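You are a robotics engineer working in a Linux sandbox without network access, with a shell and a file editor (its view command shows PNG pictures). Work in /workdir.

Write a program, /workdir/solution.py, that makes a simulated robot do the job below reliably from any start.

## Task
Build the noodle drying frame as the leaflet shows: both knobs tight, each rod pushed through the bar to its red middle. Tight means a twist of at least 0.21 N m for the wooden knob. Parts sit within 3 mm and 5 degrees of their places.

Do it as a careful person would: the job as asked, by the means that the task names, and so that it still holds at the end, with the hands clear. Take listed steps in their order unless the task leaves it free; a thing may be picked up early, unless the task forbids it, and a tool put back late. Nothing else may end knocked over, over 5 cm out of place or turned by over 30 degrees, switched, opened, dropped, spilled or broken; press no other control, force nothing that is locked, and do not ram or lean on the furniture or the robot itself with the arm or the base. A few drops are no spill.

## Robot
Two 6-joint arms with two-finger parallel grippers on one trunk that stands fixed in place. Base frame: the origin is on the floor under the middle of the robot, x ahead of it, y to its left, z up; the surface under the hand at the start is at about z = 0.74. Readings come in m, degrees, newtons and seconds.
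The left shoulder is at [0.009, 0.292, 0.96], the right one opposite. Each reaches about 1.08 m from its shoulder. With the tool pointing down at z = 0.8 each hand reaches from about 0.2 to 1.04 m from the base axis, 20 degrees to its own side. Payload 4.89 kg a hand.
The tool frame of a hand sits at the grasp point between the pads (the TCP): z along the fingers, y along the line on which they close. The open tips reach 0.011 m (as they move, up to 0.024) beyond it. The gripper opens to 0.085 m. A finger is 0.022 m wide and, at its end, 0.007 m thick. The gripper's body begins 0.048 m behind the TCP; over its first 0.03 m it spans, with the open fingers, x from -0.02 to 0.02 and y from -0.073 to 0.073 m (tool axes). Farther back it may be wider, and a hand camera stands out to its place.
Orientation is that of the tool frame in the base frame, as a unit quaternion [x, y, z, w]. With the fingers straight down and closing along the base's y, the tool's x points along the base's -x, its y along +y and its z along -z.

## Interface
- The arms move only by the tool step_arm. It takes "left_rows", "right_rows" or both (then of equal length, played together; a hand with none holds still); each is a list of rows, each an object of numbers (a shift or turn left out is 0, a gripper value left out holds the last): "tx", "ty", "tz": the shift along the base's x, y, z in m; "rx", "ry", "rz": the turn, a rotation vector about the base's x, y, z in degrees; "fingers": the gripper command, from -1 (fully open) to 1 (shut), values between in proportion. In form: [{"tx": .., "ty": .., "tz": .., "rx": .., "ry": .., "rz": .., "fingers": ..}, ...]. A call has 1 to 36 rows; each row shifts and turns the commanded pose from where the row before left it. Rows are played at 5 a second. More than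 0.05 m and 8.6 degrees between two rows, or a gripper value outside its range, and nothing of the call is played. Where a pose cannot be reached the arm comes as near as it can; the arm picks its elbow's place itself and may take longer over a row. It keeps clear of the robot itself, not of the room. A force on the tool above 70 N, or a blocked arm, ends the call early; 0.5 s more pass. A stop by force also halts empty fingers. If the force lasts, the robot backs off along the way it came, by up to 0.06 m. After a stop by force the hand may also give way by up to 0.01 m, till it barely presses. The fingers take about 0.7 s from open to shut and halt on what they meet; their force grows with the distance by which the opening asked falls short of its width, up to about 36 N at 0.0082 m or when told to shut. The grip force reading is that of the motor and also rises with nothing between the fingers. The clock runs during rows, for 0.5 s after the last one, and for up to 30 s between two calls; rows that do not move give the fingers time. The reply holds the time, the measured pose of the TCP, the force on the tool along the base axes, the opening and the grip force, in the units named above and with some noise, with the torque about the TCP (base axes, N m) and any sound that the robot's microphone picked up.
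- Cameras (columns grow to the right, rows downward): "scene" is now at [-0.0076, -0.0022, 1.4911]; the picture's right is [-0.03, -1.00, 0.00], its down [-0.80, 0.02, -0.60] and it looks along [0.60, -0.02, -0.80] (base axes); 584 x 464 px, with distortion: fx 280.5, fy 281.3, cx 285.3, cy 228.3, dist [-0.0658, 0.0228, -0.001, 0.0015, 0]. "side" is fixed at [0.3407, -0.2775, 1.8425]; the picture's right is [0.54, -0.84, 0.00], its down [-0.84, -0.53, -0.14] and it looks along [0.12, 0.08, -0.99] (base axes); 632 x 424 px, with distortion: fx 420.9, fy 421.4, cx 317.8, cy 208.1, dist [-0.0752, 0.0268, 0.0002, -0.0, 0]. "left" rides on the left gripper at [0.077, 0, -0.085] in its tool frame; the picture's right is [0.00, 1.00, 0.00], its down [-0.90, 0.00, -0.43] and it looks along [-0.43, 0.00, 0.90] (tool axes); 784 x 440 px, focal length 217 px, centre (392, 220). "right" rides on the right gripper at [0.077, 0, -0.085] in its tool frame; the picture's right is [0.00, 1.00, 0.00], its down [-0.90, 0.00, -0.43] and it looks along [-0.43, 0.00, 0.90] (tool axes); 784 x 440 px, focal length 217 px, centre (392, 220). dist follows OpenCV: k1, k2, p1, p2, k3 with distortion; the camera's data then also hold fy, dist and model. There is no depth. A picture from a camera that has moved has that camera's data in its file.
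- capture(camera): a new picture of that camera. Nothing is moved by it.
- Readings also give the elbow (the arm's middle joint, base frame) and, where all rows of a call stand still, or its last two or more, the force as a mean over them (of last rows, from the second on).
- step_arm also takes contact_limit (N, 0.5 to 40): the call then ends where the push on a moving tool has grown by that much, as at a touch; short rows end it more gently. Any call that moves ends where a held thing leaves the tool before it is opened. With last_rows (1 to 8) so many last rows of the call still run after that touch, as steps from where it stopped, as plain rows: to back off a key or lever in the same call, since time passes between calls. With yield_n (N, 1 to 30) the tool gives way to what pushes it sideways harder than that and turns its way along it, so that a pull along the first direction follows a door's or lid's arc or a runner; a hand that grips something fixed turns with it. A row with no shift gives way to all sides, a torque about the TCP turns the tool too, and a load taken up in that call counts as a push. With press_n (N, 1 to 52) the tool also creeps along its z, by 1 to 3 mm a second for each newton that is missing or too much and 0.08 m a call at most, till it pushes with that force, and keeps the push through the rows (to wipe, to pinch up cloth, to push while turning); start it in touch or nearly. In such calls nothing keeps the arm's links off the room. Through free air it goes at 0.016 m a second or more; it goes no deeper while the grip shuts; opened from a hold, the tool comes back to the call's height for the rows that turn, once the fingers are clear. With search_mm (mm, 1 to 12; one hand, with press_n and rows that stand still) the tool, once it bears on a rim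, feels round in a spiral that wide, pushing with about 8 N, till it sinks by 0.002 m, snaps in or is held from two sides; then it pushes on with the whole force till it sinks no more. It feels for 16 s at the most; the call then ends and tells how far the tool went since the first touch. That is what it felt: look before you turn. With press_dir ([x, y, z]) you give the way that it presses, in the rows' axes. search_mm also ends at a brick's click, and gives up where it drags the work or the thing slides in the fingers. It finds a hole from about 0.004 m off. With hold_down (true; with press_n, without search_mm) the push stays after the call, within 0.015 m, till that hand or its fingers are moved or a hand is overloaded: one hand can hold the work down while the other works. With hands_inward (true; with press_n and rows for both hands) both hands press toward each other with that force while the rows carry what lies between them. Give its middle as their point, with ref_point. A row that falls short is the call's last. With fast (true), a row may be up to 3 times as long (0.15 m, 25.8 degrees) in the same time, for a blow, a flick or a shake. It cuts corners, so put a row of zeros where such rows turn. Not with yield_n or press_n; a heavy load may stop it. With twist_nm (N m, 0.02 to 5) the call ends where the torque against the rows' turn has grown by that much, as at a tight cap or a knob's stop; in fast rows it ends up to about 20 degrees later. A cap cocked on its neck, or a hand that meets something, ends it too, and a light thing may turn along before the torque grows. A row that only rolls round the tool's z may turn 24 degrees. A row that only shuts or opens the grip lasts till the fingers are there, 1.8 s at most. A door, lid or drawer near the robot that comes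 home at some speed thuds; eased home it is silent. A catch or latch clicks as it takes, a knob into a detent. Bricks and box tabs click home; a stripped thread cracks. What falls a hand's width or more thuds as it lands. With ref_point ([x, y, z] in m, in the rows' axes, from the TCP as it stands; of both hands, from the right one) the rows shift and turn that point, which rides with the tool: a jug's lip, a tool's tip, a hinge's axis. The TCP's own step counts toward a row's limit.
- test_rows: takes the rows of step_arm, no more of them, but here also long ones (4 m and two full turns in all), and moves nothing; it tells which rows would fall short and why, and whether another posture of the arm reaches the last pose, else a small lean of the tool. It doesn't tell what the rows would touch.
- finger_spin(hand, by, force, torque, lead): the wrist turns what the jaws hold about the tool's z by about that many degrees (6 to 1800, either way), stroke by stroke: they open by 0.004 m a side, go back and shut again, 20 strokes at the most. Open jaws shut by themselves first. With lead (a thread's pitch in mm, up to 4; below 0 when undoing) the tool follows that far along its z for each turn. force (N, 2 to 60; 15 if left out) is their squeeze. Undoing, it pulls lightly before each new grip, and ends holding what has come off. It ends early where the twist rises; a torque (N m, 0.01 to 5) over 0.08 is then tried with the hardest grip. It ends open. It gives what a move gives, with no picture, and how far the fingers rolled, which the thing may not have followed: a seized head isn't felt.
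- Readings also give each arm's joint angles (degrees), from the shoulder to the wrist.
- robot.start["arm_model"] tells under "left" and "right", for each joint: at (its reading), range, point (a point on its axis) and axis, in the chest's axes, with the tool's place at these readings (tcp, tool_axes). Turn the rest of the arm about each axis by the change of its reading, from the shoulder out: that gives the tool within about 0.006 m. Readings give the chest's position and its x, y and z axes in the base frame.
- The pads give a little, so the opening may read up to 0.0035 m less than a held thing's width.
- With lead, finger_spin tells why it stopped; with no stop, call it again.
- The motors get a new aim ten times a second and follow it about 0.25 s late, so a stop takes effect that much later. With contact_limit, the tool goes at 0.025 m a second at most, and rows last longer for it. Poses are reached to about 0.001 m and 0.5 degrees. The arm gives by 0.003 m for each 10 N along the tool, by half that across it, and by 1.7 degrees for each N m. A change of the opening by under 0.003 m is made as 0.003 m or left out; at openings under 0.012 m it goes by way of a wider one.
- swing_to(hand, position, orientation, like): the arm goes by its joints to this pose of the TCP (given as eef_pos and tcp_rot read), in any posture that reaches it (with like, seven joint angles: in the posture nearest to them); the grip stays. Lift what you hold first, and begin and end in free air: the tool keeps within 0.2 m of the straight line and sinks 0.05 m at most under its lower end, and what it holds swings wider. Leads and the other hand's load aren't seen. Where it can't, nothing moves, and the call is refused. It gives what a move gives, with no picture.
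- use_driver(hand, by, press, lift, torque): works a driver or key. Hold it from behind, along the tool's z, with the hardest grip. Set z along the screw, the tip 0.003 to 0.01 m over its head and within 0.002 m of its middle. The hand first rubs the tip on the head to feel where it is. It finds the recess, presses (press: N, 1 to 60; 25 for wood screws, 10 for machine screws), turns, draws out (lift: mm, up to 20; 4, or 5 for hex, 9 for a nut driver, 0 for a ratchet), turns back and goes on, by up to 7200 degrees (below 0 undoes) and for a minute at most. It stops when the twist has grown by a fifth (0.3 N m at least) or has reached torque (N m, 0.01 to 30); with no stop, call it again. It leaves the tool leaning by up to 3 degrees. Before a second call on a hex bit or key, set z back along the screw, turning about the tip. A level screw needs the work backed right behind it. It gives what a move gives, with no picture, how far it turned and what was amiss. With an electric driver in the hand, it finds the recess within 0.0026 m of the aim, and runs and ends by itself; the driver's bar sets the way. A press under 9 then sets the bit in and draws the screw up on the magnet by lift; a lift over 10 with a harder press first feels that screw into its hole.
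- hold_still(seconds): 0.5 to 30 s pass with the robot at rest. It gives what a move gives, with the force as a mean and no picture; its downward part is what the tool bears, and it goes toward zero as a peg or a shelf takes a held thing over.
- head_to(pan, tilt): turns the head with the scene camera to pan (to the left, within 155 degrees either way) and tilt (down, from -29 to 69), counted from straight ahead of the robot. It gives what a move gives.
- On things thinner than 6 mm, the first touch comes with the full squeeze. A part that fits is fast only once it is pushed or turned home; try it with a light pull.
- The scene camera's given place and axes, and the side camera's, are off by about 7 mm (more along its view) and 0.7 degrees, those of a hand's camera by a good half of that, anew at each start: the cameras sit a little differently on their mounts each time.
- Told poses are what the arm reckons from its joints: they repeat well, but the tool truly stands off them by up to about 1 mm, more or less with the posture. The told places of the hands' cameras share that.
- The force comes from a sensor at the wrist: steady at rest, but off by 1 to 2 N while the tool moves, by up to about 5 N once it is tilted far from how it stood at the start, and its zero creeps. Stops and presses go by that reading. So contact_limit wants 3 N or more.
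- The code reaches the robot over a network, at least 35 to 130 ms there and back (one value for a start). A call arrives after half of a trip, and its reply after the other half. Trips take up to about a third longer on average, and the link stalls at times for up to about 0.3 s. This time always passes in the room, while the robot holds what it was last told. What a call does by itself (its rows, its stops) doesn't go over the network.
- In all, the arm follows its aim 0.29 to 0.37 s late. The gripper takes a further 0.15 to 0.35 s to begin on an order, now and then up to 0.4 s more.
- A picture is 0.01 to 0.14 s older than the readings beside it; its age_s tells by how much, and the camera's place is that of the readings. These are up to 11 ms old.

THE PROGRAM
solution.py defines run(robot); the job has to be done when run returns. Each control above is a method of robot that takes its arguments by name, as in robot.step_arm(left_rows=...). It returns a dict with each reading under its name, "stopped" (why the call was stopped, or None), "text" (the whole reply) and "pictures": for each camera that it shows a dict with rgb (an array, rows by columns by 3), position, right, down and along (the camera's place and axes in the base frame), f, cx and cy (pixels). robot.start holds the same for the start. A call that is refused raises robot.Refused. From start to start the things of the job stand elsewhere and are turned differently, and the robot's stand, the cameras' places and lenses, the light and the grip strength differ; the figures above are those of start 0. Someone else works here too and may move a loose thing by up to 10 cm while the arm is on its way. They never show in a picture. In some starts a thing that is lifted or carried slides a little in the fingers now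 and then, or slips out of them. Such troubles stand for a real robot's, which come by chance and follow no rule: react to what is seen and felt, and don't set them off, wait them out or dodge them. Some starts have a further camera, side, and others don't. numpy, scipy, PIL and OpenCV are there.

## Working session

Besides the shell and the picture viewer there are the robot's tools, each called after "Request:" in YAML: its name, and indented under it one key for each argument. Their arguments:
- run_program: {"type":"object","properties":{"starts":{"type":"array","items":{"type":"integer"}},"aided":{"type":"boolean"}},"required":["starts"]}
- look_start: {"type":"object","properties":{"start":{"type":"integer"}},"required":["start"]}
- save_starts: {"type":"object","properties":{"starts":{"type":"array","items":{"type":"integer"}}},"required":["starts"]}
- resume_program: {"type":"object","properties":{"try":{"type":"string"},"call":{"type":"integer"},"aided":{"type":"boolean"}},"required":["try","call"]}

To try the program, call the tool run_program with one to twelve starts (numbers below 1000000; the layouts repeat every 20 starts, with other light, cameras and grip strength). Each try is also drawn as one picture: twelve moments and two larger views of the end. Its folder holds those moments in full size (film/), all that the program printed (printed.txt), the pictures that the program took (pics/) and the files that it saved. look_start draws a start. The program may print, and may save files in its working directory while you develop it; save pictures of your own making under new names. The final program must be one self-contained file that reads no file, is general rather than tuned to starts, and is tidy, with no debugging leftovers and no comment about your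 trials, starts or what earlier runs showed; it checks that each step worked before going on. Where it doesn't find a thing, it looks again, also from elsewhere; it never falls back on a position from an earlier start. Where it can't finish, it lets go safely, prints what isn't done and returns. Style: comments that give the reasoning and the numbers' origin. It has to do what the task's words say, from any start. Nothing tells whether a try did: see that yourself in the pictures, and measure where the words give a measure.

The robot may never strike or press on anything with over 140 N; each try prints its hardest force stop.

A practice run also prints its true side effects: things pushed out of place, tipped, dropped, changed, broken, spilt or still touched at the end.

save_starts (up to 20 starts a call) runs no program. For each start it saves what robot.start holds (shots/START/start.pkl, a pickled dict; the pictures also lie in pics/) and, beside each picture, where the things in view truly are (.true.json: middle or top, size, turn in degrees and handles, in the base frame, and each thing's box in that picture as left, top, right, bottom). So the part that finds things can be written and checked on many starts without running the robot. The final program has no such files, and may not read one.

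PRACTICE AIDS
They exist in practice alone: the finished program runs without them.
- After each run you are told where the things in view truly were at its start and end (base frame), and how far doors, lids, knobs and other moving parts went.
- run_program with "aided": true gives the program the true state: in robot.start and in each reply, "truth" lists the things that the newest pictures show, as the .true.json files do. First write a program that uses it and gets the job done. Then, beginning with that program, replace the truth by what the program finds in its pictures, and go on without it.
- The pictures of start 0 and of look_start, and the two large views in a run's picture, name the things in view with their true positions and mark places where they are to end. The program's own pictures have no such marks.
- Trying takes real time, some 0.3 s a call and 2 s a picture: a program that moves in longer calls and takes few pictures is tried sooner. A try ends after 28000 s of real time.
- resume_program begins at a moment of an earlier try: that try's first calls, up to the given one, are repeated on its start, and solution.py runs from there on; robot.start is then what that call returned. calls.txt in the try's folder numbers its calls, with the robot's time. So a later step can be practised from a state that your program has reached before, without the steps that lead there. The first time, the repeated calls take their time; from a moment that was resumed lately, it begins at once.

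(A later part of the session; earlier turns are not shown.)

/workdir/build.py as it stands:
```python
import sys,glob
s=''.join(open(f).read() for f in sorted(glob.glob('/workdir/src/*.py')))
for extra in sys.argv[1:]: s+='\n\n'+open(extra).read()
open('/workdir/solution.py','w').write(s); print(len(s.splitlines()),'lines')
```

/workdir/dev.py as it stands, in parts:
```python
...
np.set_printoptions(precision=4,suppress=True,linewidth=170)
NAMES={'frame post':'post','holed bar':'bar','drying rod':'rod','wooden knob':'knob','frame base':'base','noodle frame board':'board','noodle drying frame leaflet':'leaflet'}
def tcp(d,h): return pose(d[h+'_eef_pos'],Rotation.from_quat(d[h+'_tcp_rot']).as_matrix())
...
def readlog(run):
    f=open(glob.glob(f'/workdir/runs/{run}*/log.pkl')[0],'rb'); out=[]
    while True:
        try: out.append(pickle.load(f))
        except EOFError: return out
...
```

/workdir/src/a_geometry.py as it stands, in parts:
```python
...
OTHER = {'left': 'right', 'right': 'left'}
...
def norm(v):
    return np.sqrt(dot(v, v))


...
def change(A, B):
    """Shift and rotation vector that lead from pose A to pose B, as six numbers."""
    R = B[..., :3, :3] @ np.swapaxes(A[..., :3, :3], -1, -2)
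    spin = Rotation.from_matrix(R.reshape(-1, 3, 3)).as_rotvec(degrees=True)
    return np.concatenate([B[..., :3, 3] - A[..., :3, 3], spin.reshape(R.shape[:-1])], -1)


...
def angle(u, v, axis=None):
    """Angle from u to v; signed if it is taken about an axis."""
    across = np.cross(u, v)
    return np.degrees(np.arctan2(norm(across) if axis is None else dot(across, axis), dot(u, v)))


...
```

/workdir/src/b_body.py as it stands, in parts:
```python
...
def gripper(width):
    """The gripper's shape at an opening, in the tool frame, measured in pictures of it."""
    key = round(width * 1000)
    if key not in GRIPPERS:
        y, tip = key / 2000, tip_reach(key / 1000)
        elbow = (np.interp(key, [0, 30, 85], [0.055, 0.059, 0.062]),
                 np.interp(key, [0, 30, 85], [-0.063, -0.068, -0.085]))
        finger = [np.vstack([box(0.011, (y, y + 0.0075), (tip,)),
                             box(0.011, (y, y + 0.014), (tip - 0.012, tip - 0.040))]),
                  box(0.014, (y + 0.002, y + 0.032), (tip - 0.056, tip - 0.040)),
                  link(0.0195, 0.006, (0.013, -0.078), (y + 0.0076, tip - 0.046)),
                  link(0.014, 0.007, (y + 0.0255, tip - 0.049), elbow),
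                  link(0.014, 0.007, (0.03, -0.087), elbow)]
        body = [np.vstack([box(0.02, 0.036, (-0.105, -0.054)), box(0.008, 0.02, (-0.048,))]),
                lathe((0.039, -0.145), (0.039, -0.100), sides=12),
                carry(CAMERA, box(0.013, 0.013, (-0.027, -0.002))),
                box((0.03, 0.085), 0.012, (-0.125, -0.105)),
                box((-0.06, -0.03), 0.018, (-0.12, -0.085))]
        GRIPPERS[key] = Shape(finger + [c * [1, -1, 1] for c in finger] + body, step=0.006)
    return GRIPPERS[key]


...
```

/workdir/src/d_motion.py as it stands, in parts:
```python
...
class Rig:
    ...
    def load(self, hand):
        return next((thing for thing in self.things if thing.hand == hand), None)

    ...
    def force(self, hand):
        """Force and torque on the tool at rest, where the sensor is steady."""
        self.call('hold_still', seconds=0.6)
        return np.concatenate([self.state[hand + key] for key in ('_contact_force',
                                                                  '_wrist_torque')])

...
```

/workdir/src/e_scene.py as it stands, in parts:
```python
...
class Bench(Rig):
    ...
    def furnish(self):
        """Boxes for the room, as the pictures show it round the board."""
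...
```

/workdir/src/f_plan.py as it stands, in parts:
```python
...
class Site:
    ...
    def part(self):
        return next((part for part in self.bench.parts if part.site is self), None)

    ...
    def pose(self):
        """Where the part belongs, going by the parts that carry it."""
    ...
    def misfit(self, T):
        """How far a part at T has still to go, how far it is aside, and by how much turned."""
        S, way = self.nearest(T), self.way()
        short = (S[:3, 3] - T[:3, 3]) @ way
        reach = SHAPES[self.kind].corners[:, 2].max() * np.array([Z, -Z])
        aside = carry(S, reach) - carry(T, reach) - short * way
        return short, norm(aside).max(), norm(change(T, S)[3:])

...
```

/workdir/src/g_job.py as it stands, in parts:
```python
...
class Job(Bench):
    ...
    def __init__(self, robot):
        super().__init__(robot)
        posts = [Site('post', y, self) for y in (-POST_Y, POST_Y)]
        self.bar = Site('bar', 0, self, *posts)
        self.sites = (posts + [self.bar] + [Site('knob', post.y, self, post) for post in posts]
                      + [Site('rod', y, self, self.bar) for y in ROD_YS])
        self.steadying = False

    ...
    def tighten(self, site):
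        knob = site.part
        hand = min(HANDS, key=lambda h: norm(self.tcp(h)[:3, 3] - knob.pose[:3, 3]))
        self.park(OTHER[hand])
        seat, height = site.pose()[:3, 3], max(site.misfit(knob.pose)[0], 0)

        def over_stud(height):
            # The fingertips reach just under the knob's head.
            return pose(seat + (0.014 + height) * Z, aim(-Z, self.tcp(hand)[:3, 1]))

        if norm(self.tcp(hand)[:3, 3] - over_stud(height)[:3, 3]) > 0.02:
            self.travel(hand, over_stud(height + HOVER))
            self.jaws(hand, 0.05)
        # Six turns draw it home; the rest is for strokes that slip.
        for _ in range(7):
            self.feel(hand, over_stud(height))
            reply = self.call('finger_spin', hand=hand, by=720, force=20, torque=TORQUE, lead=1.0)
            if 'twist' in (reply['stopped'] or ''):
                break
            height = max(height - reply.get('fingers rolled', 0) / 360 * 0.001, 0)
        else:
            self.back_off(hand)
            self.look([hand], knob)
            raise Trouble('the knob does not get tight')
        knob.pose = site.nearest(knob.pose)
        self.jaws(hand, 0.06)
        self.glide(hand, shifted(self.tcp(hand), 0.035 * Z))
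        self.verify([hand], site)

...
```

```bash
cd /workdir && cat > tmp/dev_job.py <<'E'
# ---- development wrapper: records calls, compares with the truth, makes checkpoints
import pickle, time, os, json, copy, traceback
np.set_printoptions(precision=4, suppress=True, linewidth=170)
NAMES={'frame post':'post','holed bar':'bar','drying rod':'rod','wooden knob':'knob','frame base':'base','noodle frame board':'board','noodle drying frame leaflet':'leaflet'}
class Recorder:
    def __init__(s,robot,n=0):
        s.robot=robot; s.start=robot.start; s.Refused=robot.Refused; s.n=n; s.t=robot.start['t']; s.truth=robot.start.get('truth')
        s.f=open('log.pkl','wb'); pickle.dump(('start',{},robot.start),s.f)
    def __getattr__(s,name):
        def f(**k):
            s.n+=1
            r=getattr(s.robot,name)(**k); s.t=r.get('t',s.t); s.truth=r.get('truth',s.truth)
            r2=dict(r); r2['n']=s.n
            if r.get('pictures'): r2['pictures']={c:dict(p,rgb=cv2.imencode('.png',np.ascontiguousarray(p['rgb']))[1]) for c,p in r['pictures'].items()}
            pickle.dump((name,k,r2),s.f); s.f.flush()
            if r.get('stopped') or name=='finger_spin': print(f'      #{s.n} {name} stopped: {r.get("stopped")}', {a:r[a] for a in r if a not in s.start and 'joints allow' not in a})
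            return r
        return f
def dump_state(j):
    th=[dict(pose=t.pose,last=t.last,anchor=t.anchor,site=None if t.site is None else j.sites.index(t.site),hand=t.hand,gripped=t.gripped,in_hand=t.in_hand) for t in j.things]
    return dict(things=th,mounts={c:m.pose for c,m in j.mounts.items()},table_z=j.table_z,checked=[s.checked for s in j.sites],steadying=j.steadying,state={k:v for k,v in j.state.items() if k not in('pictures',)},n=j.robot.n)
def load_state(j,d):
    for t,x in zip(j.things,d['things']):
        for k,v in x.items(): setattr(t,k,v)
        t.site=None if x['site'] is None else j.sites[x['site']]
    for c,T in d['mounts'].items(): j.mounts[c].pose=T
    j.table_z=d['table_z']; j.steadying=d['steadying']; j.state.update(d['state'])
    for s,c in zip(j.sites,d['checked']): s.checked=c
    j.furnish()
def true_err(j,t):
    c=[x for x in (j.robot.truth or []) if NAMES[x['name']]==t.kind]
    if not c or t.pose is None: return ''
    x=min(c,key=lambda x:norm(np.array(x['centre'])-t.pose[:3,3]))
    return f"err {((t.pose[:3,3]-x['centre'])*1e3).round(1)} tilt {x['tilt']}/{angle(t.pose[:3,2],Z):.1f}"
class Dev(Job):
    resumed=None; site=None
    def survey(s):
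        if s.resumed: load_state(s,s.resumed); return
        super().survey(); print('table',s.table_z)
        for t in s.things: print('  ',t.kind,'%.2f %d'%(t.match,t.shown),true_err(s,t))
    def work_on(s,site):
        s.site=site; pickle.dump(dump_state(s),open(f'cp_{s.robot.n}.pkl','wb'))
        print(f'#{s.robot.n} t={s.robot.t:.0f} cpu={time.process_time():.0f} === {site}',flush=True); return super().work_on(site)
    def pick(s,part,plan):
        t=part.pose@plan.hold; u=plan.target@plan.hold
        print(f'  #{s.robot.n} pick {part.kind} {plan.hand} w{plan.width*1e3:.0f}+{(plan.opening-plan.width)*1e3:.0f} hold {(plan.hold[:3,3]*1e3).round()} pick z{t[:3,2].round(2)} place z{u[:3,2].round(2)} at {plan.target[:3,3].round(3)}')
        return super().pick(part,plan)
    def look(s,hands,*focus):
        pickle.dump((dump_state(s),hands,[s.things.index(t) for t in focus]),open(f'look_{s.robot.n}.pkl','wb'))
        n=s.robot.n; before=[t.pose for t in focus]; g=super().look(hands,*focus)
        for t,b in zip(focus,before):
            m=''
            if t.pose is not None:
                site=t.site or (s.site if t.hand and s.site.kind==t.kind else None)
                if site: m='misfit %.1f %.1f %.1f'%tuple(np.array(site.misfit(t.pose))*[1e3,1e3,1])
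                m+=f' moved {(change(b,t.pose)*[1e3,1e3,1e3,1,1,1]).round(1)}'
            print(f'    #{n} look {"".join(h[0] for h in hands)} {t.kind}{"(held)" if t.hand else ""} m{t.match:.2f} n{t.shown} {true_err(s,t)} {m}')
        if g: print('    gone',[(t.kind,round(t.match,2),t.shown) for t in g])
        return g
    def seek(s,t,views,*a):
        ok=super().seek(t,views,*a)
        if s.site: print(f'    #{s.robot.n} seek {t.kind} {ok} m{t.match:.2f} n{t.shown} {true_err(s,t)}')
        return ok
    def force(s,hand):
        f=super().force(hand); print('      force',f.round(2),np.round(s.state[OTHER[hand]+'_contact_force'],1)); return f
def make_job(robot):
    if robot.start['t']>0:
        cfg=json.load(open('/workdir/tmp/resume.json')); folder='/workdir/runs/'+cfg['try']
        first=pickle.load(open(folder+'/first.pkl','rb')); cp=pickle.load(open(f"{folder}/cp_{cfg['call']}.pkl",'rb'))
        r=Recorder(robot,cp['n']); r.start=dict(first,**robot.start); j=Dev(r); j.resumed=cp
    else:
        first={k:v for k,v in robot.start.items() if k!='pictures'}; j=Dev(Recorder(robot))
    pickle.dump(first,open('first.pkl','wb')); return j
_run=run
def run(robot):
    global Job
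    j=make_job(robot); Job=lambda robot:j; t0=time.time()
    _run(robot); print('end',j.robot.n,j.robot.t,time.process_time())
E
python3 build.py tmp/dev_job.py && python3 -c "import solution"
```

```text
1926 lines
```

Request:
run_program:
  starts: [1,3]
  aided: true

```text
start 1: the program ran to its end; ended at 1101 s after 419 calls; force stops 0; side effects: none; picture: runs/009_start1/film.png
truly, at the start (base frame, m): frame post middle [0.539, 0.41, 0.766], turned -90.0 degrees; frame post middle [0.539, 0.335, 0.766], turned -90.0 degrees; holed bar middle [0.65, 0.05, 0.768], turned -90.0 degrees; drying rod middle [0.55, -0.168, 0.771], turned -90.0 degrees; drying rod middle [0.55, -0.203, 0.771], turned -90.0 degrees; drying rod middle [0.55, -0.238, 0.771], turned -90.0 degrees; drying rod middle [0.55, -0.273, 0.771], turned -90.0 degrees; drying rod middle [0.55, -0.308, 0.771], turned -90.0 degrees; drying rod middle [0.55, -0.343, 0.771], turned -90.0 degrees; wooden knob middle [0.399, 0.043, 0.769], turned -67.0 degrees; wooden knob middle [0.469, 0.272, 0.769], turned -55.0 degrees; noodle drying frame leaflet middle [0.853, -0.173, 0.873], turned -84.0 degrees; frame base middle [0.505, 0.05, 0.767], turned -90.0 degrees; noodle frame board middle [0.55, 0.05, 0.755], turned -90.0 degrees
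truly, at the end (base frame, m): frame post middle [0.505, 0.19, 0.884], turned -92.0 degrees; frame post middle [0.506, -0.09, 0.884], turned 88.0 degrees; holed bar middle [0.506, 0.05, 0.984], turned -90.0 degrees; drying rod middle [0.505, 0.15, 0.983], turned -90.0 degrees; drying rod middle [0.505, 0.11, 0.983], turned -90.0 degrees; drying rod middle [0.506, 0.07, 0.983], turned -90.0 degrees; drying rod middle [0.506, 0.03, 0.983], turned -90.0 degrees; drying rod middle [0.506, -0.01, 0.983], turned -90.0 degrees; drying rod middle [0.507, -0.05, 0.983], turned -90.0 degrees; wooden knob middle [0.506, -0.09, 1.013], turned -135.0 degrees; wooden knob middle [0.505, 0.19, 1.013], turned -124.0 degrees
0.09  0.11] [-0.3  0.8 -0.5]
      #390 step_arm stopped: stopped in row 3 (right hand): the force on the tool changed by as much as was asked; the commanded pose now lies on the row's line, as far along as the tool got {'stops so far': 2, 'stopped in row 3 (right hand)': "the force on the tool changed by as much as was asked; the commanded pose now lies on the row's line, as far along as the tool got"}
      force [-1.1  -2.5   0.3   0.32 -0.11  0.15] [-0.3  0.6 -0.2]
      force [-1.4  -2.3   0.1   0.27 -0.14  0.1 ] [-0.9  1.5 -0.2]
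      force [-1.8  -1.8   0.6   0.29 -0.11  0.21] [-0.5  0.7 -0.2]
      force [-1.   -2.3   0.3   0.22 -0.11  0.07] [-0.6  0.9 -0.2]
      force [-0.8  -1.7   0.2   0.24 -0.05  0.12] [-0.9  1.  -0.3]
    #400 look lr rod(held) m0.96 n139 err [-0.4 -0.2  0.7] tilt 90/90.1 misfit 2.4 1.3 0.5 moved [-0.5 -0.   0.1  0.   0.3  0.1]
    #403 look lr rod(held) m0.98 n129 err [-0.5  0.1  0.7] tilt 90/90.0 misfit -0.2 1.6 0.7 moved [ 0.   0.  -0.2  0.  -0.1  0. ]
    #407 look lr rod m0.99 n157 err [-0.6  0.3  0.9] tilt 90/90.1 misfit -0.2 1.5 0.5 moved [-0.1  0.2 -0.8 -0.   0.1  0.3]
    #415 look lr post m0.97 n106 err [0.6 0.5 0. ] tilt 0/0.1 misfit -0.1 0.8 0.7 moved [-1.6  0.4 -0.1 -0.   0.1  0.5]
    #415 look lr post m0.94 n157 err [0.6 0.4 1.2] tilt 0/0.2 misfit 0.1 0.2 0.4 moved [-0.5  0.3  0.  -0.1 -0.   0. ]
    #415 look lr bar m0.88 n490 err [0.2 0.5 0.3] tilt 0/90.2 misfit -0.3 0.5 0.6 moved [-0.7  0.3 -0.6  0.  -0.3  0. ]
    #415 look lr knob m0.90 n149 err [0.3 0.6 1. ] tilt 0/0.4 misfit 0.5 0.5 0.3 moved [-1.1  0.7 -0.  -0.1 -0.3 -0. ]
    #415 look lr knob m0.92 n156 err [ 0.2 -0.   1.7] tilt 0/0.3 misfit -0.0 0.2 0.2 moved [-1.3  0.1  0.1 -0.  -0.3  0. ]
    #415 look lr rod m0.76 n132 err [1.3 1.  0.8] tilt 90/90.0 misfit -0.4 2.2 0.8 moved [ 0.2  0.9 -0.7  0.  -0.1 -0.1]
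    #415 look lr rod m0.83 n174 err [1.1 0.9 0.7] tilt 90/90.0 misfit -0.1 2.2 0.7 moved [ 0.   0.7 -0.7  0.  -0.2 -0.2]
    #415 look lr rod m0.87 n154 err [0.7 0.8 0.3] tilt 90/89.8 misfit -0.6 2.0 0.5 moved [-0.1  0.6 -1.  -0.  -0.4  0. ]
    #415 look lr rod m0.86 n173 err [0.2 0.5 0.4] tilt 90/89.9 misfit 0.0 1.9 0.6 moved [-0.5  0.3 -0.8  0.  -0.3  0. ]
    #415 look lr rod m0.85 n173 err [0.2 0.6 0.6] tilt 90/90.0 misfit 0.2 1.9 0.7 moved [-0.8  0.3 -0.4 -0.  -0.1  0.1]
    #415 look lr rod m0.81 n159 err [-0.4  0.9  0.8] tilt 90/90.1 misfit -0.1 1.7 0.8 moved [-0.8  0.6 -0.1 -0.   0.   0.1]
the frame is built
end 419 1100.8 67.316023565

start 3: the program ran to its end; ended at 968 s after 463 calls; force stops 7, the hardest at 119 N; side effects: nr post1 on the floor; nr bar on the floor; nr knob0 on the floor; nr post0 is still touched; picture: runs/009_start3/film.png
truly, at the start (base frame, m): frame post middle [0.489, 0.41, 0.766], turned -90.0 degrees; frame post middle [0.489, 0.335, 0.766], turned -90.0 degrees; holed bar middle [0.6, 0.05, 0.768], turned -90.0 degrees; drying rod middle [0.5, -0.168, 0.771], turned -90.0 degrees; drying rod middle [0.5, -0.203, 0.771], turned -90.0 degrees; drying rod middle [0.5, -0.238, 0.771], turned -90.0 degrees; drying rod middle [0.5, -0.273, 0.771], turned -90.0 degrees; drying rod middle [0.5, -0.308, 0.771], turned -90.0 degrees; drying rod middle [0.5, -0.343, 0.771], turned -90.0 degrees; wooden knob middle [0.38, 0.265, 0.769], turned 92.0 degrees; wooden knob middle [0.557, 0.464, 0.769], turned 86.0 degrees; frame base middle [0.455, 0.05, 0.767], turned -90.0 degrees; noodle frame board middle [0.5, 0.05, 0.755], turned -90.0 degrees; noodle drying frame leaflet middle [0.866, -0.192,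 0.873], turned -82.0 degrees
truly, at the end (base frame, m): frame post middle [0.502, 0.52, 1.084], turned 0.0 degrees; frame post middle [0.408, 0.176, 0.016], turned -155.0 degrees; holed bar middle [0.242, 0.207, 0.047], turned 26.0 degrees; drying rod middle [0.486, -0.252, 0.771], turned -88.0 degrees; drying rod middle [0.487, -0.288, 0.771], turned -89.0 degrees; drying rod middle [0.488, -0.32, 0.771], turned -89.0 degrees; drying rod middle [0.488, -0.355, 0.771], turned -89.0 degrees; drying rod middle [0.489, -0.393, 0.771], turned -89.0 degrees; drying rod middle [0.489, -0.424, 0.771], turned -89.0 degrees; wooden knob middle [0.353, 0.293, 0.022], turned -157.0 degrees; wooden knob middle [0.53, 0.206, 0.769], turned 92.0 degrees
got"}
    #438 look lr post(held) m0.74 n158 err [-0.1 -0.3 -1.2] tilt 1/0.6 misfit 16.0 2.1 0.7 moved [ 0.1  0.1 -1.4  0.4  0.2 -0. ]
    gone [('base', np.float64(0.18), np.int64(225)), ('board', np.float64(0.03), np.int64(94))]
    #441 look lr post(held) m0.72 n159 err [0.  0.6 0.1] tilt 1/0.5 misfit 26.3 1.7 0.5 moved [-0.   0.1  1.5 -0.3 -0.1 -0.1]
    gone [('base', np.float64(0.33), np.int64(243)), ('board', np.float64(0.05), np.int64(94))]
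    #444 look lr post(held) m0.59 n151 err [-0.4  0.7 -0.1] tilt 0/0.4 misfit 25.1 1.1 0.4 moved [-0.1  0.3 -0.2 -0.  -0.1  0. ]
    gone [('base', np.float64(0.23), np.int64(196)), ('board', np.float64(0.04), np.int64(97))]
    #447 look lr post(held) m0.63 n150 err [-0.4  1.   0.6] tilt 1/0.1 misfit 24.7 0.8 0.1 moved [-0.   0.2  0.1 -0.2 -0.1 -0. ]
    gone [('base', np.float64(0.23), np.int64(196)), ('board', np.float64(0.05), np.int64(95))]
      #450 step_arm stopped: stopped in row 5 (left hand): the force on the tool changed by as much as was asked; the commanded pose now lies on the row's line, as far along as the tool got {'stops so far': '7, the hardest at 119 N', 'stopped in row 5 (left hand)': "the force on the tool changed by as much as was asked; the commanded pose now lies on the row's line, as far along as the tool got"}
    #450 look lr post(held) m0.77 n158 err [0.3 0.3 0.3] tilt 0/0.3 misfit 17.4 2.1 0.4 moved [ 0.1 -0.7  0.2  0.3  0.2  0.1]
    gone [('base', np.float64(0.18), np.int64(226)), ('board', np.float64(0.04), np.int64(93))]
    #453 look lr post(held) m0.61 n157 err [-0.3  0.8  0.2] tilt 1/0.1 misfit 25.3 0.8 0.2 moved [-0.1  0.3  0.1 -0.3 -0.2 -0. ]
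    gone [('base', np.float64(0.24), np.int64(195)), ('board', np.float64(0.05), np.int64(96))]
    #456 look lr post(held) m0.57 n155 err [-0.4  1.1 -0.4] tilt 1/0.2 misfit 24.7 1.0 0.3 moved [-0.2  0.6 -0.3 -0.1 -0.1  0. ]
    gone [('base', np.float64(0.25), np.int64(194)), ('board', np.float64(0.05), np.int64(96))]
    #459 look lr post(held) m0.62 n153 err [-0.2  0.3  0.3] tilt 1/0.2 misfit 24.3 0.5 0.2 moved [ 0.1 -0.5 -0.2  0.3  0.1 -0. ]
    gone [('base', np.float64(0.23), np.int64(199)), ('board', np.float64(0.05), np.int64(96))]
post at +140 mm: the post does not go home
giving up: too many tries at the post at +140 mm
on leaving: nowhere to put the post down
not done: post at +140 mm, bar, knob at +140 mm, rod at +100 mm, rod at +60 mm, rod at +20 mm, rod at -20 mm, rod at -60 mm, rod at -100 mm
end 463 968.2 86.414434118
```

View /workdir/runs/009_start3/film.png

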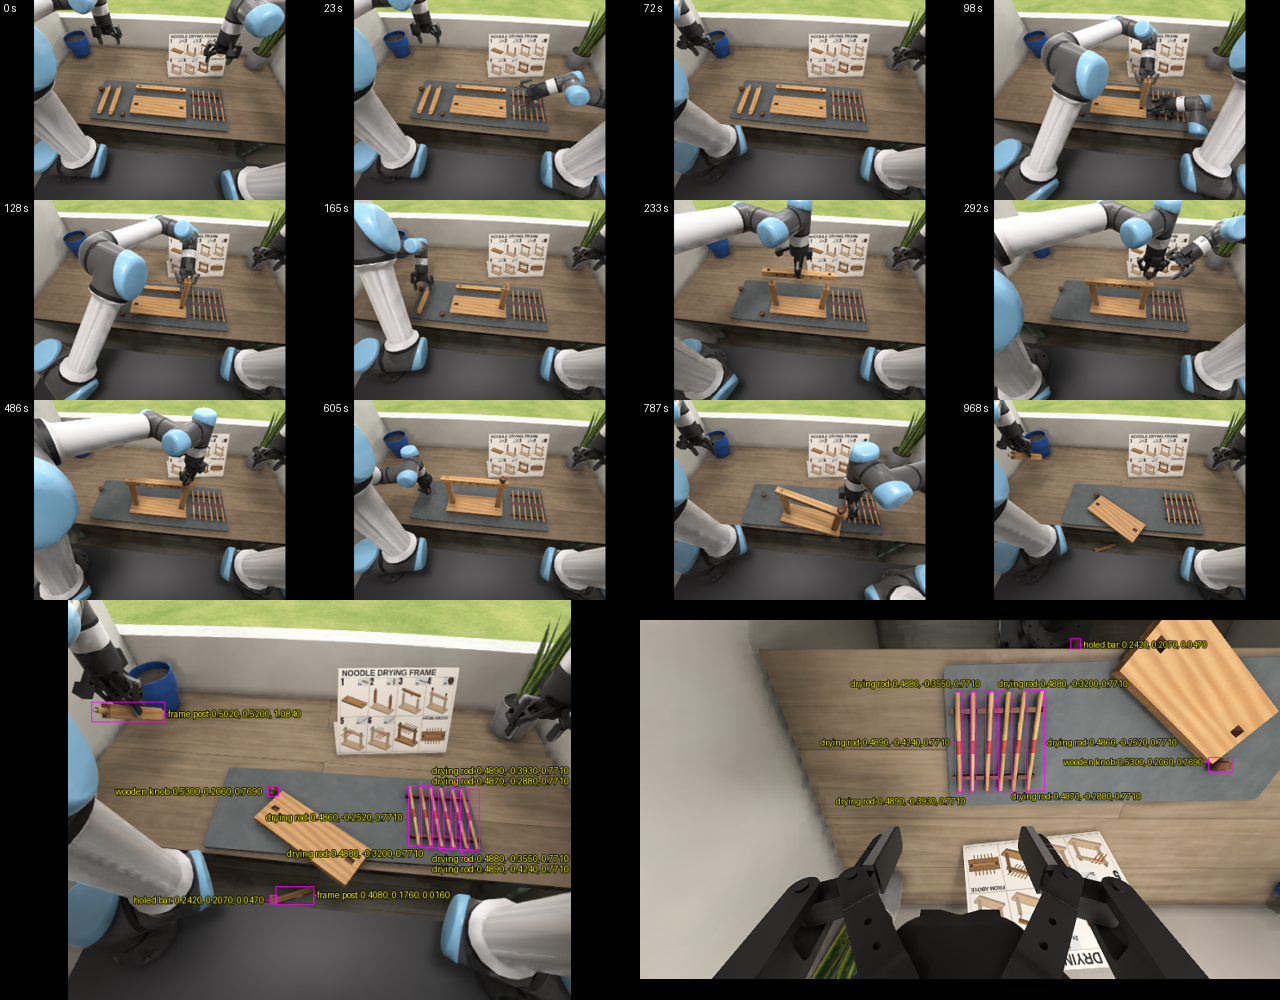

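```bash
cd /workdir; cat > pr.sh <<'E'
#!/bin/bash
sed -e "s/ {'stops so far.*//" -e "s/; the commanded pose now lies.*//" -e "s/the force on the tool changed by as much as was asked/touch/" -e "s/np.float64//g;s/np.int64//g" /workdir/runs/$1*/printed.txt | cut -c1-${2:-220}
E
chmod +x pr.sh; ./pr.sh 009_start3 | head -150
```

```text
table 0.7385554815139962
   base 0.93 2201 
   board 0.88 1131 
   leaflet 1.00 95 
   bar 0.90 1752 err [ 1.   0.3 -1.2] tilt 0/90.0
   post 0.85 876 err [ 0.4  0.5 -0.7] tilt 90/90.0
   post 0.83 783 err [ 0.4  0.5 -0.3] tilt 90/90.1
   rod 0.83 674 err [-0.1  0.2 -0.3] tilt 90/90.0
   rod 0.81 625 err [-0.1  0.1 -0.3] tilt 90/90.0
   rod 0.85 589 err [-0.3  0.1 -0.5] tilt 90/89.9
   rod 0.82 581 err [-0.1  0.3 -0.3] tilt 90/90.0
   rod 0.90 605 err [-0.2  0.2 -0.6] tilt 90/90.0
   rod 0.88 562 err [-0.3  0.1 -0.8] tilt 90/89.9
   knob 0.92 446 err [0.4 0.5 0. ] tilt 0/1.1
   knob 0.45 510 
#22 t=52 cpu=19 === post at -140 mm
  #22 pick post left w32+24 hold [-17.   0.  14.] pick z[-0.64  0.02 -0.77] place z[ 0.77 -0.   -0.64] at [ 0.455 -0.09   0.884]
    #24 look l post m0.93 n110 err [1.  0.6 0.5] tilt 90/90.1  moved [ 0.6  0.1  1.1 -0.2  0.1  0. ]
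    #30 look l post(held) m0.87 n84 err [ 1.1  0.5 -1.9] tilt 90/91.5 misfit -64.7 470.9 91.7 moved [ 0.5  0.7 -2.4 -0.2  1.4  0.3]
    gone [('bar', (0.33), (47))]
    #33 look lr post(held) m0.89 n153 err [0.2 0.6 0.1] tilt 2/1.7 misfit 47.4 6.2 1.9 moved [ 2.9  1.1 -2.6  0.1  1.6  0. ]
    #36 look lr post(held) m0.86 n172 err [ 0.1  0.5 -0.2] tilt 1/0.6 misfit 25.3 1.2 0.5 moved [-0.3 -0.1  0.4 -0.2 -0.1 -0.1]
    #39 look lr post(held) m0.85 n174 err [-0.1  0.5 -0.5] tilt 0/0.2 misfit 24.9 0.7 0.3 moved [-0.1  0.  -0.1  0.1 -0.  -0. ]
      #42 step_arm stopped: stopped in row 9 (left hand): touch
    #42 look lr post(held) m0.82 n148 err [-0.1  0.2  1.8] tilt 0/0.2 misfit 2.2 0.7 0.4 moved [ 0.  -0.   2.2 -0.  -0.   0. ]
    #45 look lr post(held) m0.85 n175 err [0.6 0.3 0.1] tilt 0/0.2 misfit 22.5 0.4 0.3 moved [-0.1  0.  -2.4 -0.1  0.  -0. ]
      #48 step_arm stopped: stopped in row 8 (left hand): touch
    #48 look lr post(held) m0.83 n149 err [0.3 0.1 2.1] tilt 0/0.2 misfit 2.6 0.6 0.4 moved [ 0.1  0.1  2.6  0.1 -0.   0. ]
    #51 look lr post(held) m0.87 n175 err [ 0.1  0.3 -0.8] tilt 0/0.2 misfit 21.7 0.5 0.4 moved [ 0.1  0.  -2.5  0.   0.  -0. ]
    #54 look lr post(held) m0.88 n173 err [-0.1  0.2  0.2] tilt 0/0.2 misfit 25.6 0.5 0.4 moved [-0.  -0.1  0.3 -0.  -0.  -0. ]
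      #57 step_arm stopped: stopped in row 9 (left hand): touch
    #57 look lr post(held) m0.83 n147 err [-0.1  0.3  1.8] tilt 0/0.2 misfit 2.3 0.6 0.3 moved [ 0.1 -0.1  1.9 -0.1  0.1 -0. ]
    #60 look lr post(held) m0.88 n174 err [-0.3  0.2 -0.7] tilt 0/0.2 misfit 22.8 0.4 0.3 moved [-0.1  0.1 -2.2  0.1 -0.   0. ]
post at -140 mm: the post does not go home
#63 t=126 cpu=25 === post at -140 mm
    #65 look lr post(held) m0.86 n167 err [ 0.9  0.2 -0.6] tilt 0/0.1 misfit 49.9 0.5 0.2 moved [ 0.3 -0.1  0.2  0.   0.1  0.1]
    #68 look lr post(held) m0.90 n180 err [0.2 0.9 0.2] tilt 1/0.4 misfit 25.6 1.3 0.5 moved [-0.   0.1  0.5 -0.   0.  -0. ]
    #71 look lr post(held) m0.83 n181 err [-0.   0.5  0.1] tilt 0/0.3 misfit 24.5 0.5 0.2 moved [-0.1  0.1 -0.7 -0.  -0.2  0. ]
      #74 step_arm stopped: stopped in row 9 (left hand): touch
    #74 look lr post(held) m0.95 n145 err [-0.   0.2  0.5] tilt 0/0.2 misfit 1.0 0.8 0.3 moved [ 0.1 -0.4  0.9 -0.1  0.2 -0. ]
    #78 look lr post m0.94 n199 err [ 0.1  0.5 -0.2] tilt 0/0.1 misfit 0.3 0.4 1.3 moved [ 0.1  0.3 -0.7  0.1 -0.1 -1.1]
#81 t=148 cpu=28 === post at +140 mm
    #86 seek bar True m0.92 n544 err [ 0.6  0.7 -1. ] tilt 0/90.1
  #86 pick post left w32+24 hold [-17.   0.  14.] pick z[-0.64 -0.03 -0.76] place z[ 0.77 -0.   -0.64] at [0.455 0.19  0.884]
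    #87 look l post m0.94 n110 err [0.7 0.2 0.3] tilt 90/89.9  moved [ 0.3 -0.3  0.6 -0.3 -0.2 -0.1]
    #93 look l post(held) m0.87 n89 err [ 0.6 -0.1 -1.5] tilt 90/90.6 misfit -64.2 295.0 90.7 moved [-0.3  0.7 -1.4  0.2  0.7 -0.4]
    #96 look lr post(held) m0.91 n165 err [ 0.5  0.4 -1.1] tilt 0/0.2 misfit 48.4 0.8 0.2 moved [-0.6 -0.1 -1.  -0.1 -0.5  0.1]
    #99 look lr post(held) m0.94 n179 err [ 0.7  0.4 -0.1] tilt 0/0.4 misfit 25.5 1.0 0.4 moved [-0.2  0.   0.2  0.  -0.1 -0. ]
    #102 look lr post(held) m0.93 n178 err [ 0.8  0.6 -0.4] tilt 0/0.3 misfit 25.3 1.1 0.3 moved [ 0.1 -0.1  0.2  0.   0.   0. ]
    #105 look lr post(held) m0.94 n177 err [0.1 0.7 0.2] tilt 0/0.4 misfit 24.8 0.7 0.3 moved [-0.   0.1 -0.4  0.   0.  -0. ]
      #108 step_arm stopped: stopped in row 9 (left hand): touch
    #108 look lr post(held) m0.91 n150 err [-0.2  0.4  0.2] tilt 0/0.4 misfit 0.8 0.9 0.3 moved [-0.4  0.   0.4 -0.  -0.1  0. ]
    #112 look lr post m0.95 n206 err [ 0.7  0.5 -0.5] tilt 0/0.1 misfit 0.2 0.9 0.7 moved [ 0.9  0.2 -0.6  0.2  0.4  0.8]
#115 t=211 cpu=33 === bar
  #115 pick bar left w30+24 hold [ 0. 16. -0.] pick z[ 0.03  0.   -1.  ] place z[ 0.  0. -1.] at [0.455 0.05  0.983]
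    #117 look l bar m1.00 n148 err [ 0.6 -0.  -0.2] tilt 0/90.3  moved [-0.  -0.7  0.8  0.2 -0.1 -0. ]
    #123 look l bar(held) m0.98 n66 err [-0.1 -0.3  0.4] tilt 0/89.8 misfit -160.2 145.9 1.6 moved [ 0.6 -0.3  0.3 -0.4  0.2 -0. ]
    #126 look lr bar(held) m0.95 n193 err [-0.   0.1 -0.2] tilt 1/90.1 misfit 65.5 1.4 0.3 moved [ 0.   0.6 -0.3  0.3 -0.  -0.1]
    #129 look lr bar(held) m0.91 n216 err [ 0.5  0.  -0.5] tilt 1/90.1 misfit 41.2 0.8 0.2 moved [ 0.2 -0.1 -0.   0.   0.1  0.2]
      #132 step_arm stopped: stopped in row 13 (left hand): touch
    #132 look lr bar(held) m0.92 n366 err [ 0.   0.4 -0.4] tilt 0/90.0 misfit 0.3 1.1 0.4 moved [-0.2  0.2 -0.1 -0.   0.1 -0. ]
    #136 look lr bar m0.89 n463 err [ 0.5  0.2 -0.5] tilt 0/90.0 misfit 0.1 1.0 0.3 moved [-0.5 -0.2 -0.2 -0.   0.  -0. ]
#139 t=255 cpu=36 === knob at -140 mm
    #144 seek knob True m0.94 n147 err [0.5 1.1 0.1] tilt 0/0.4
  #144 pick knob left w31+24 hold [-0. -0. 21.] pick z[ 0.01 -0.   -1.  ] place z[ 0.  0. -1.] at [ 0.455 -0.09   1.012]
    #145 look l knob m0.97 n63 err [ 0.3  0.4 -1.4] tilt 0/4.2  moved [-0.2 -0.7 -1.5 -0.2 -3.8 -5.3]
    #151 look l knob(held) m0.85 n50 err [-0.3  0.2 -1.5] tilt 0/4.6 misfit -190.3 363.0 4.5 moved [-0.4 -0.4  0.3 -2.6  0.9 -0.5]
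    #154 look lr knob(held) m0.64 n117 err [-0.3 -0.  -1.3] tilt 4/2.4 misfit 39.6 2.0 2.3 moved [-0.2  0.3  0.9  0.2 -2.6  0. ]
    #157 look lr knob(held) m0.72 n100 err [0.3 0.5 0.2] tilt 4/1.9 misfit 13.9 1.0 2.0 moved [ 0.4  0.1  0.4 -0.2  2.1 -0. ]
    #160 look lr knob(held) m0.71 n109 err [-0.   0.6 -0.8] tilt 4/1.8 misfit 13.9 0.9 1.7 moved [-0.1 -0.  -0.4  0.1 -1.6 -0. ]
      #163 step_arm stopped: stopped in row 5 (left hand): touch
    #163 look lr knob(held) m0.81 n100 err [ 0.3  0.7 -1.1] tilt 0/0.4 misfit 5.5 0.3 0.5 moved [-0.   0.1 -0.  -0.1  1.   0. ]
      #170 finger_spin stopped: None {'left_mean force': [0.34, 0.59, 1.01], 'right_mean force': [-0.22, 0.7, 0.27], 'fingers rolled': 720.0, 'strokes': 6}
      #172 finger_spin stopped: None {'left_mean force': [-0.29, 0.06, 0.44], 'right_mean force': [-0.14, 0.67, 0.07], 'fingers rolled': 720.0, 'strokes': 6}
      #174 finger_spin stopped: the twist at the wrist rose to the torque asked for {'left_mean force': [0.01, 0.66, 1.22], 'right_mean force': [-0.14, 0.78, 0.15], 'fingers rolled': 651.0, 'strokes': 6}
    #176 look l knob m0.92 n60 err [-0.1  0.8 -0.8] tilt 0/0.1 misfit -0.9 1.0 0.1 moved [-0.2  1.  -1.2 -0.1 -0.   0. ]
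#177 t=489 cpu=40 === knob at +140 mm
    #182 seek knob True m0.93 n162 err [ 0.7  0.7 -0.2] tilt 0/4.4
    #186 seek knob True m0.95 n146 err [0.5 0.8 0.4] tilt 0/0.7
  #186 pick knob left w31+24 hold [-0. -0. 21.] pick z[ 0.01  0.01 -1.  ] place z[ 0.  0. -1.] at [0.455 0.19  1.013]
    #187 look l knob m0.89 n61 err [ 0.8 -0.5 -1.7] tilt 0/4.7  moved [ 0.3 -1.3 -2.1 -3.5 -3.3  2.2]
    #193 look l knob(held) m0.79 n51 err [ 0.   0.2 -1.3] tilt 0/5.3 misfit -190.6 292.4 5.3 moved [ 0.4 -0.2  1.  -1.1  0.1  0. ]
    #196 look lr knob(held) m0.76 n135 err [ 0.4  0.5 -0.5] tilt 6/0.5 misfit 40.6 0.5 0.5 moved [ 0.6  0.6  1.2  0.1 -0.2 -0. ]
    #199 look lr knob(held) m0.72 n110 err [ 0.2 -0.1 -0.3] tilt 5/1.0 misfit 13.6 0.8 1.1 moved [-0.4 -0.1 -0.4 -0.3  0.8 -0. ]
      #202 step_arm stopped: stopped in row 5 (left hand): touch
    #202 look lr knob(held) m0.40 n99 err [4.1 2.  6.7] tilt 5/1.1 misfit 14.6 4.0 1.0 moved [ 3.9  1.4  7.7  0.3 -1.   0. ]
    #204 look lr knob(held) m0.32 n101 err [4.6 2.1 6.5] tilt 5/0.5 misfit 14.3 4.9 0.6 moved [ 0.4  0.1 -0.2 -0.5  1.4 -0. ]
    gone [('knob', (0.32), (101))]
knob at +140 mm: the knob does not show clearly in the fingers
#207 t=544 cpu=44 === knob at +140 mm
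    #209 look lr knob(held) m0.66 n122 err [ 0.4  0.8 -0.4] tilt 6/1.9 misfit 31.3 4.0 1.8 moved [-4.  -1.3 -7.5  0.6 -1.6 -0. ]
    #212 look lr knob(held) m0.65 n131 err [ 0.4  0.7 -1. ] tilt 5/1.2 misfit 14.3 0.8 1.2 moved [-0.2 -0.2 -0.4 -0.4  1.  -0. ]
      #215 step_arm stopped: stopped in row 5 (left hand): touch
    #215 look lr knob(held) m0.43 n151 err [-12.8  -4.6  13.9] tilt 0/3.7 misfit 20.3 14.1 3.8 moved [-12.5  -4.8  14.   -1.1   3.2   0. ]
    #217 look lr knob(held) m0.41 n151 err [-21.   -7.5   8.7] tilt 0/2.8 misfit 15.0 22.5 2.9 moved [-8.2 -2.9 -5.3  0.3 -0.9  0. ]
knob at +140 mm: the knob does not show clearly in the fingers
    #220 look l knob(held) m0.58 n58 err [ 1.  -4.5 -6.1] tilt 2/11.4 misfit -221.1 202.6 11.4 moved [ -4.2  16.5 -13.3  11.    2.9   0. ]
      #223 step_arm stopped: stopped in row 6 (left hand): touch
    #225 look l knob m0.96 n60 err [ 1.2 -2.1 -3.8] tilt 0/0.8  moved [ 0.7 -0.2 -0.9  0.4 -1.   9.7]
#228 t=584 cpu=49 === knob at +140 mm
    #233 seek knob True m0.93 n150 err [0.7 1.  0.1] tilt 0/0.0
  #233 pick knob left w31+24 hold [ 0.  0. 21.] pick z[-0. -0. -1.] place z[ 0. -0. -1.] at [0.455 0.191 1.013]
    #234 look l knob m0.99 n63 err [ 0.6  0.6 -1.2] tilt 0/1.8  moved [-0.1 -0.5 -1.4 -0.3 -1.8 -5.2]
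    gone [('base', (0.1), (78))]
    #240 look l knob(held) m0.82 n59 err [-0.6 -0.7 -1.9] tilt 0/1.8 misfit -190.8 185.7 1.7 moved [ 0.1 -1.3 -0.3  0.3 -0.   0.1]
    #243 look lr knob(held) m0.73 n108 err [ 0.5  0.7 -0.8] tilt 3/3.7 misfit 42.3 7.5 3.8 moved [-5.9 -2.5  2.8 -2.   3.5 -0. ]
    gone [('base', (0.08), (137)), ('bar', (0.21), (385)), ('post', (0.12), (169))]
    #246 look lr knob(held) m0.75 n121 err [-0.1  0.9 -0.6] tilt 4/2.1 misfit 13.5 0.8 2.2 moved [ 0.4  0.2 -0.1 -1.1  1.9 -0. ]
    gone [('base', (0.09), (301))]
    #249 look lr knob(held) m0.70 n112 err [ 0.6  1.1 -0.8] tilt 6/4.7 misfit 1.3 1.7 4.6 moved [ 0.2  0.1  0.6  2.2 -4.  -0. ]
    gone [('base', (0.11), (285))]
    #252 look lr knob(held) m0.85 n114 err [ 0.3  1.3 -0.6] tilt 6/3.9 misfit 13.6 1.3 3.8 moved [-0.2 -0.1 -0.3 -0.4  0.7  0. ]
    gone [('base', (0.11), (288))]
    #255 look lr knob(held) m0.79 n115 err [ 0.7  1.  -0.2] tilt 3/0.3 misfit 14.9 0.4 0.4 moved [ 0.2  0.2  0.3 -0.2  0.4  0. ]
    gone [('base', (0.08), (311))]
    #258 look lr knob(held) m0.75 n114 err [ 0.9  1.  -0.4] tilt 3/0.7 misfit 0.7 0.9 0.8 moved [-0.1 -0.1 -0.  -0.2  0.4 -0. ]
    gone [('base', (0.11), (304))]
    #261 look lr knob(held) m0.83 n112 err [ 0.9  1.1 -0.2] tilt 3/0.3 misfit 14.0 0.8 0.2 moved [ 0.2  0.1 -0.   0.4 -0.7 -0. ]
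    gone [('base', (0.08), (312))]
    #264 look lr knob(held) m0.78 n114 err [ 0.7  1.  -0.3] tilt 3/0.0 misfit 13.8 0.4 0.1 moved [-0.2 -0.2  0.2 -0.1  0.3  0. ]
    gone [('base', (0.08), (310))]
    #267 look lr knob(held) m0.78 n114 err [ 0.7  0.7 -0.3] tilt 3/0.0 misfit 0.8 0.5 0.1 moved [ 0.2 -0.   0.1  0.  -0.1 -0. ]
    gone [('base', (0.09), (303))]
    #270 look lr knob(held) m0.88 n115 err [0.6 0.9 0.1] tilt 3/0.8 misfit 14.3 0.8 0.7 moved [-0.3 -0.  -0.1  0.4 -0.7 -0. ]
    gone [('base', (0.09), (310))]
    #273 look lr knob(held) m0.81 n115 err [0.6 0.8 0.1] tilt 3/0.7 misfit 14.2 0.7 0.7 moved [ 0.1  0.1 -0.  -0.3  0.6 -0. ]
    gone [('base', (0.09), (313))]
knob at +140 mm: the knob does not go home
      #276 step_arm stopped: stopped in row 5 (left hand): the force on the tool passed its limit at 80 N (the readings are from after the stop); the commanded pose is now the measured one
post at +140 mm: the left arm did not get there: stopped in row 5 (left hand): the force on the tool passed its limit at 80 N (the readings are from after the stop); the commanded pose is now the measured one
      #277 step_arm stopped: stopped in row 5 (left hand): the force on the tool passed its limit at 106 N (the readings are from after the stop); the commanded pose is now the measured one
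post at +140 mm: the left arm did not get there: stopped in row 5 (left hand): the force on the tool passed its limit at 106 N (the readings are from after the stop); the commanded pose is now the measured one
      #278 step_arm stopped: stopped in row 4 (left hand): the force on the tool passed its limit at 81 N (the readings are from after the stop); the commanded pose is now the measured one
post at +140 mm: the left arm did not get there: stopped in row 4 (left hand): the force on the tool passed its limit at 81 N (the readings are from after the stop); the commanded pose is now the measured one
      #279 step_arm stopped: stopped in row 4 (left hand): the force on the tool passed its limit at 111 N (the readings are from after the stop); the commanded pose is now the measured one
post at +140 mm: the left arm did not get there: stopped in row 4 (left hand): the force on the tool passed its limit at 111 N (the readings are from after the stop); the commanded pose is now the measured one
      #280 step_arm stopped: stopped in row 4 (left hand): the force on the tool passed its limit at 100 N (the readings are from after the stop); the commanded pose is now the measured one
post at +140 mm: the left arm did not get there: stopped in row 4 (left hand): the force on the tool passed its limit at 100 N (the readings are from after the stop); the commanded pose is now the measured one
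    #281 look l knob(held) m0.75 n52 err [ 0.4 -1.1 -3.7] tilt 29/9.4 misfit -195.7 194.4 9.4 moved [ 3.8 -5.5 10.2 -8.3 -4.7 -0.1]
      #284 step_arm stopped: stopped in row 6 (left hand): touch
    #286 look l knob m0.95 n60 err [ 0.5  0.5 -0.8] tilt 0/2.0  moved [ 3.  -3.5 -0.3  1.9 -0.3 -6.4]
#289 t=663 cpu=56 === post at +140 mm
      #291 step_arm stopped: stopped in row 16 (left hand): the force on the tool passed its limit at 119 N (the readings are from after the stop); the commanded pose is now the measured one
post at +140 mm: the left arm did not get there: stopped in row 16 (left hand): the force on the tool passed its limit at 119 N (the readings are from after the stop); the commanded pose is now the measured one
#292 t=672 cpu=56 === post at +140 mm
    #296 seek bar False m0.26 n455 
    #298 seek bar False m0.47 n178 
    #300 seek bar False m0.28 n518 
    #304 seek post False m0.30 n309 
    #306 seek post False m0.50 n298 
```

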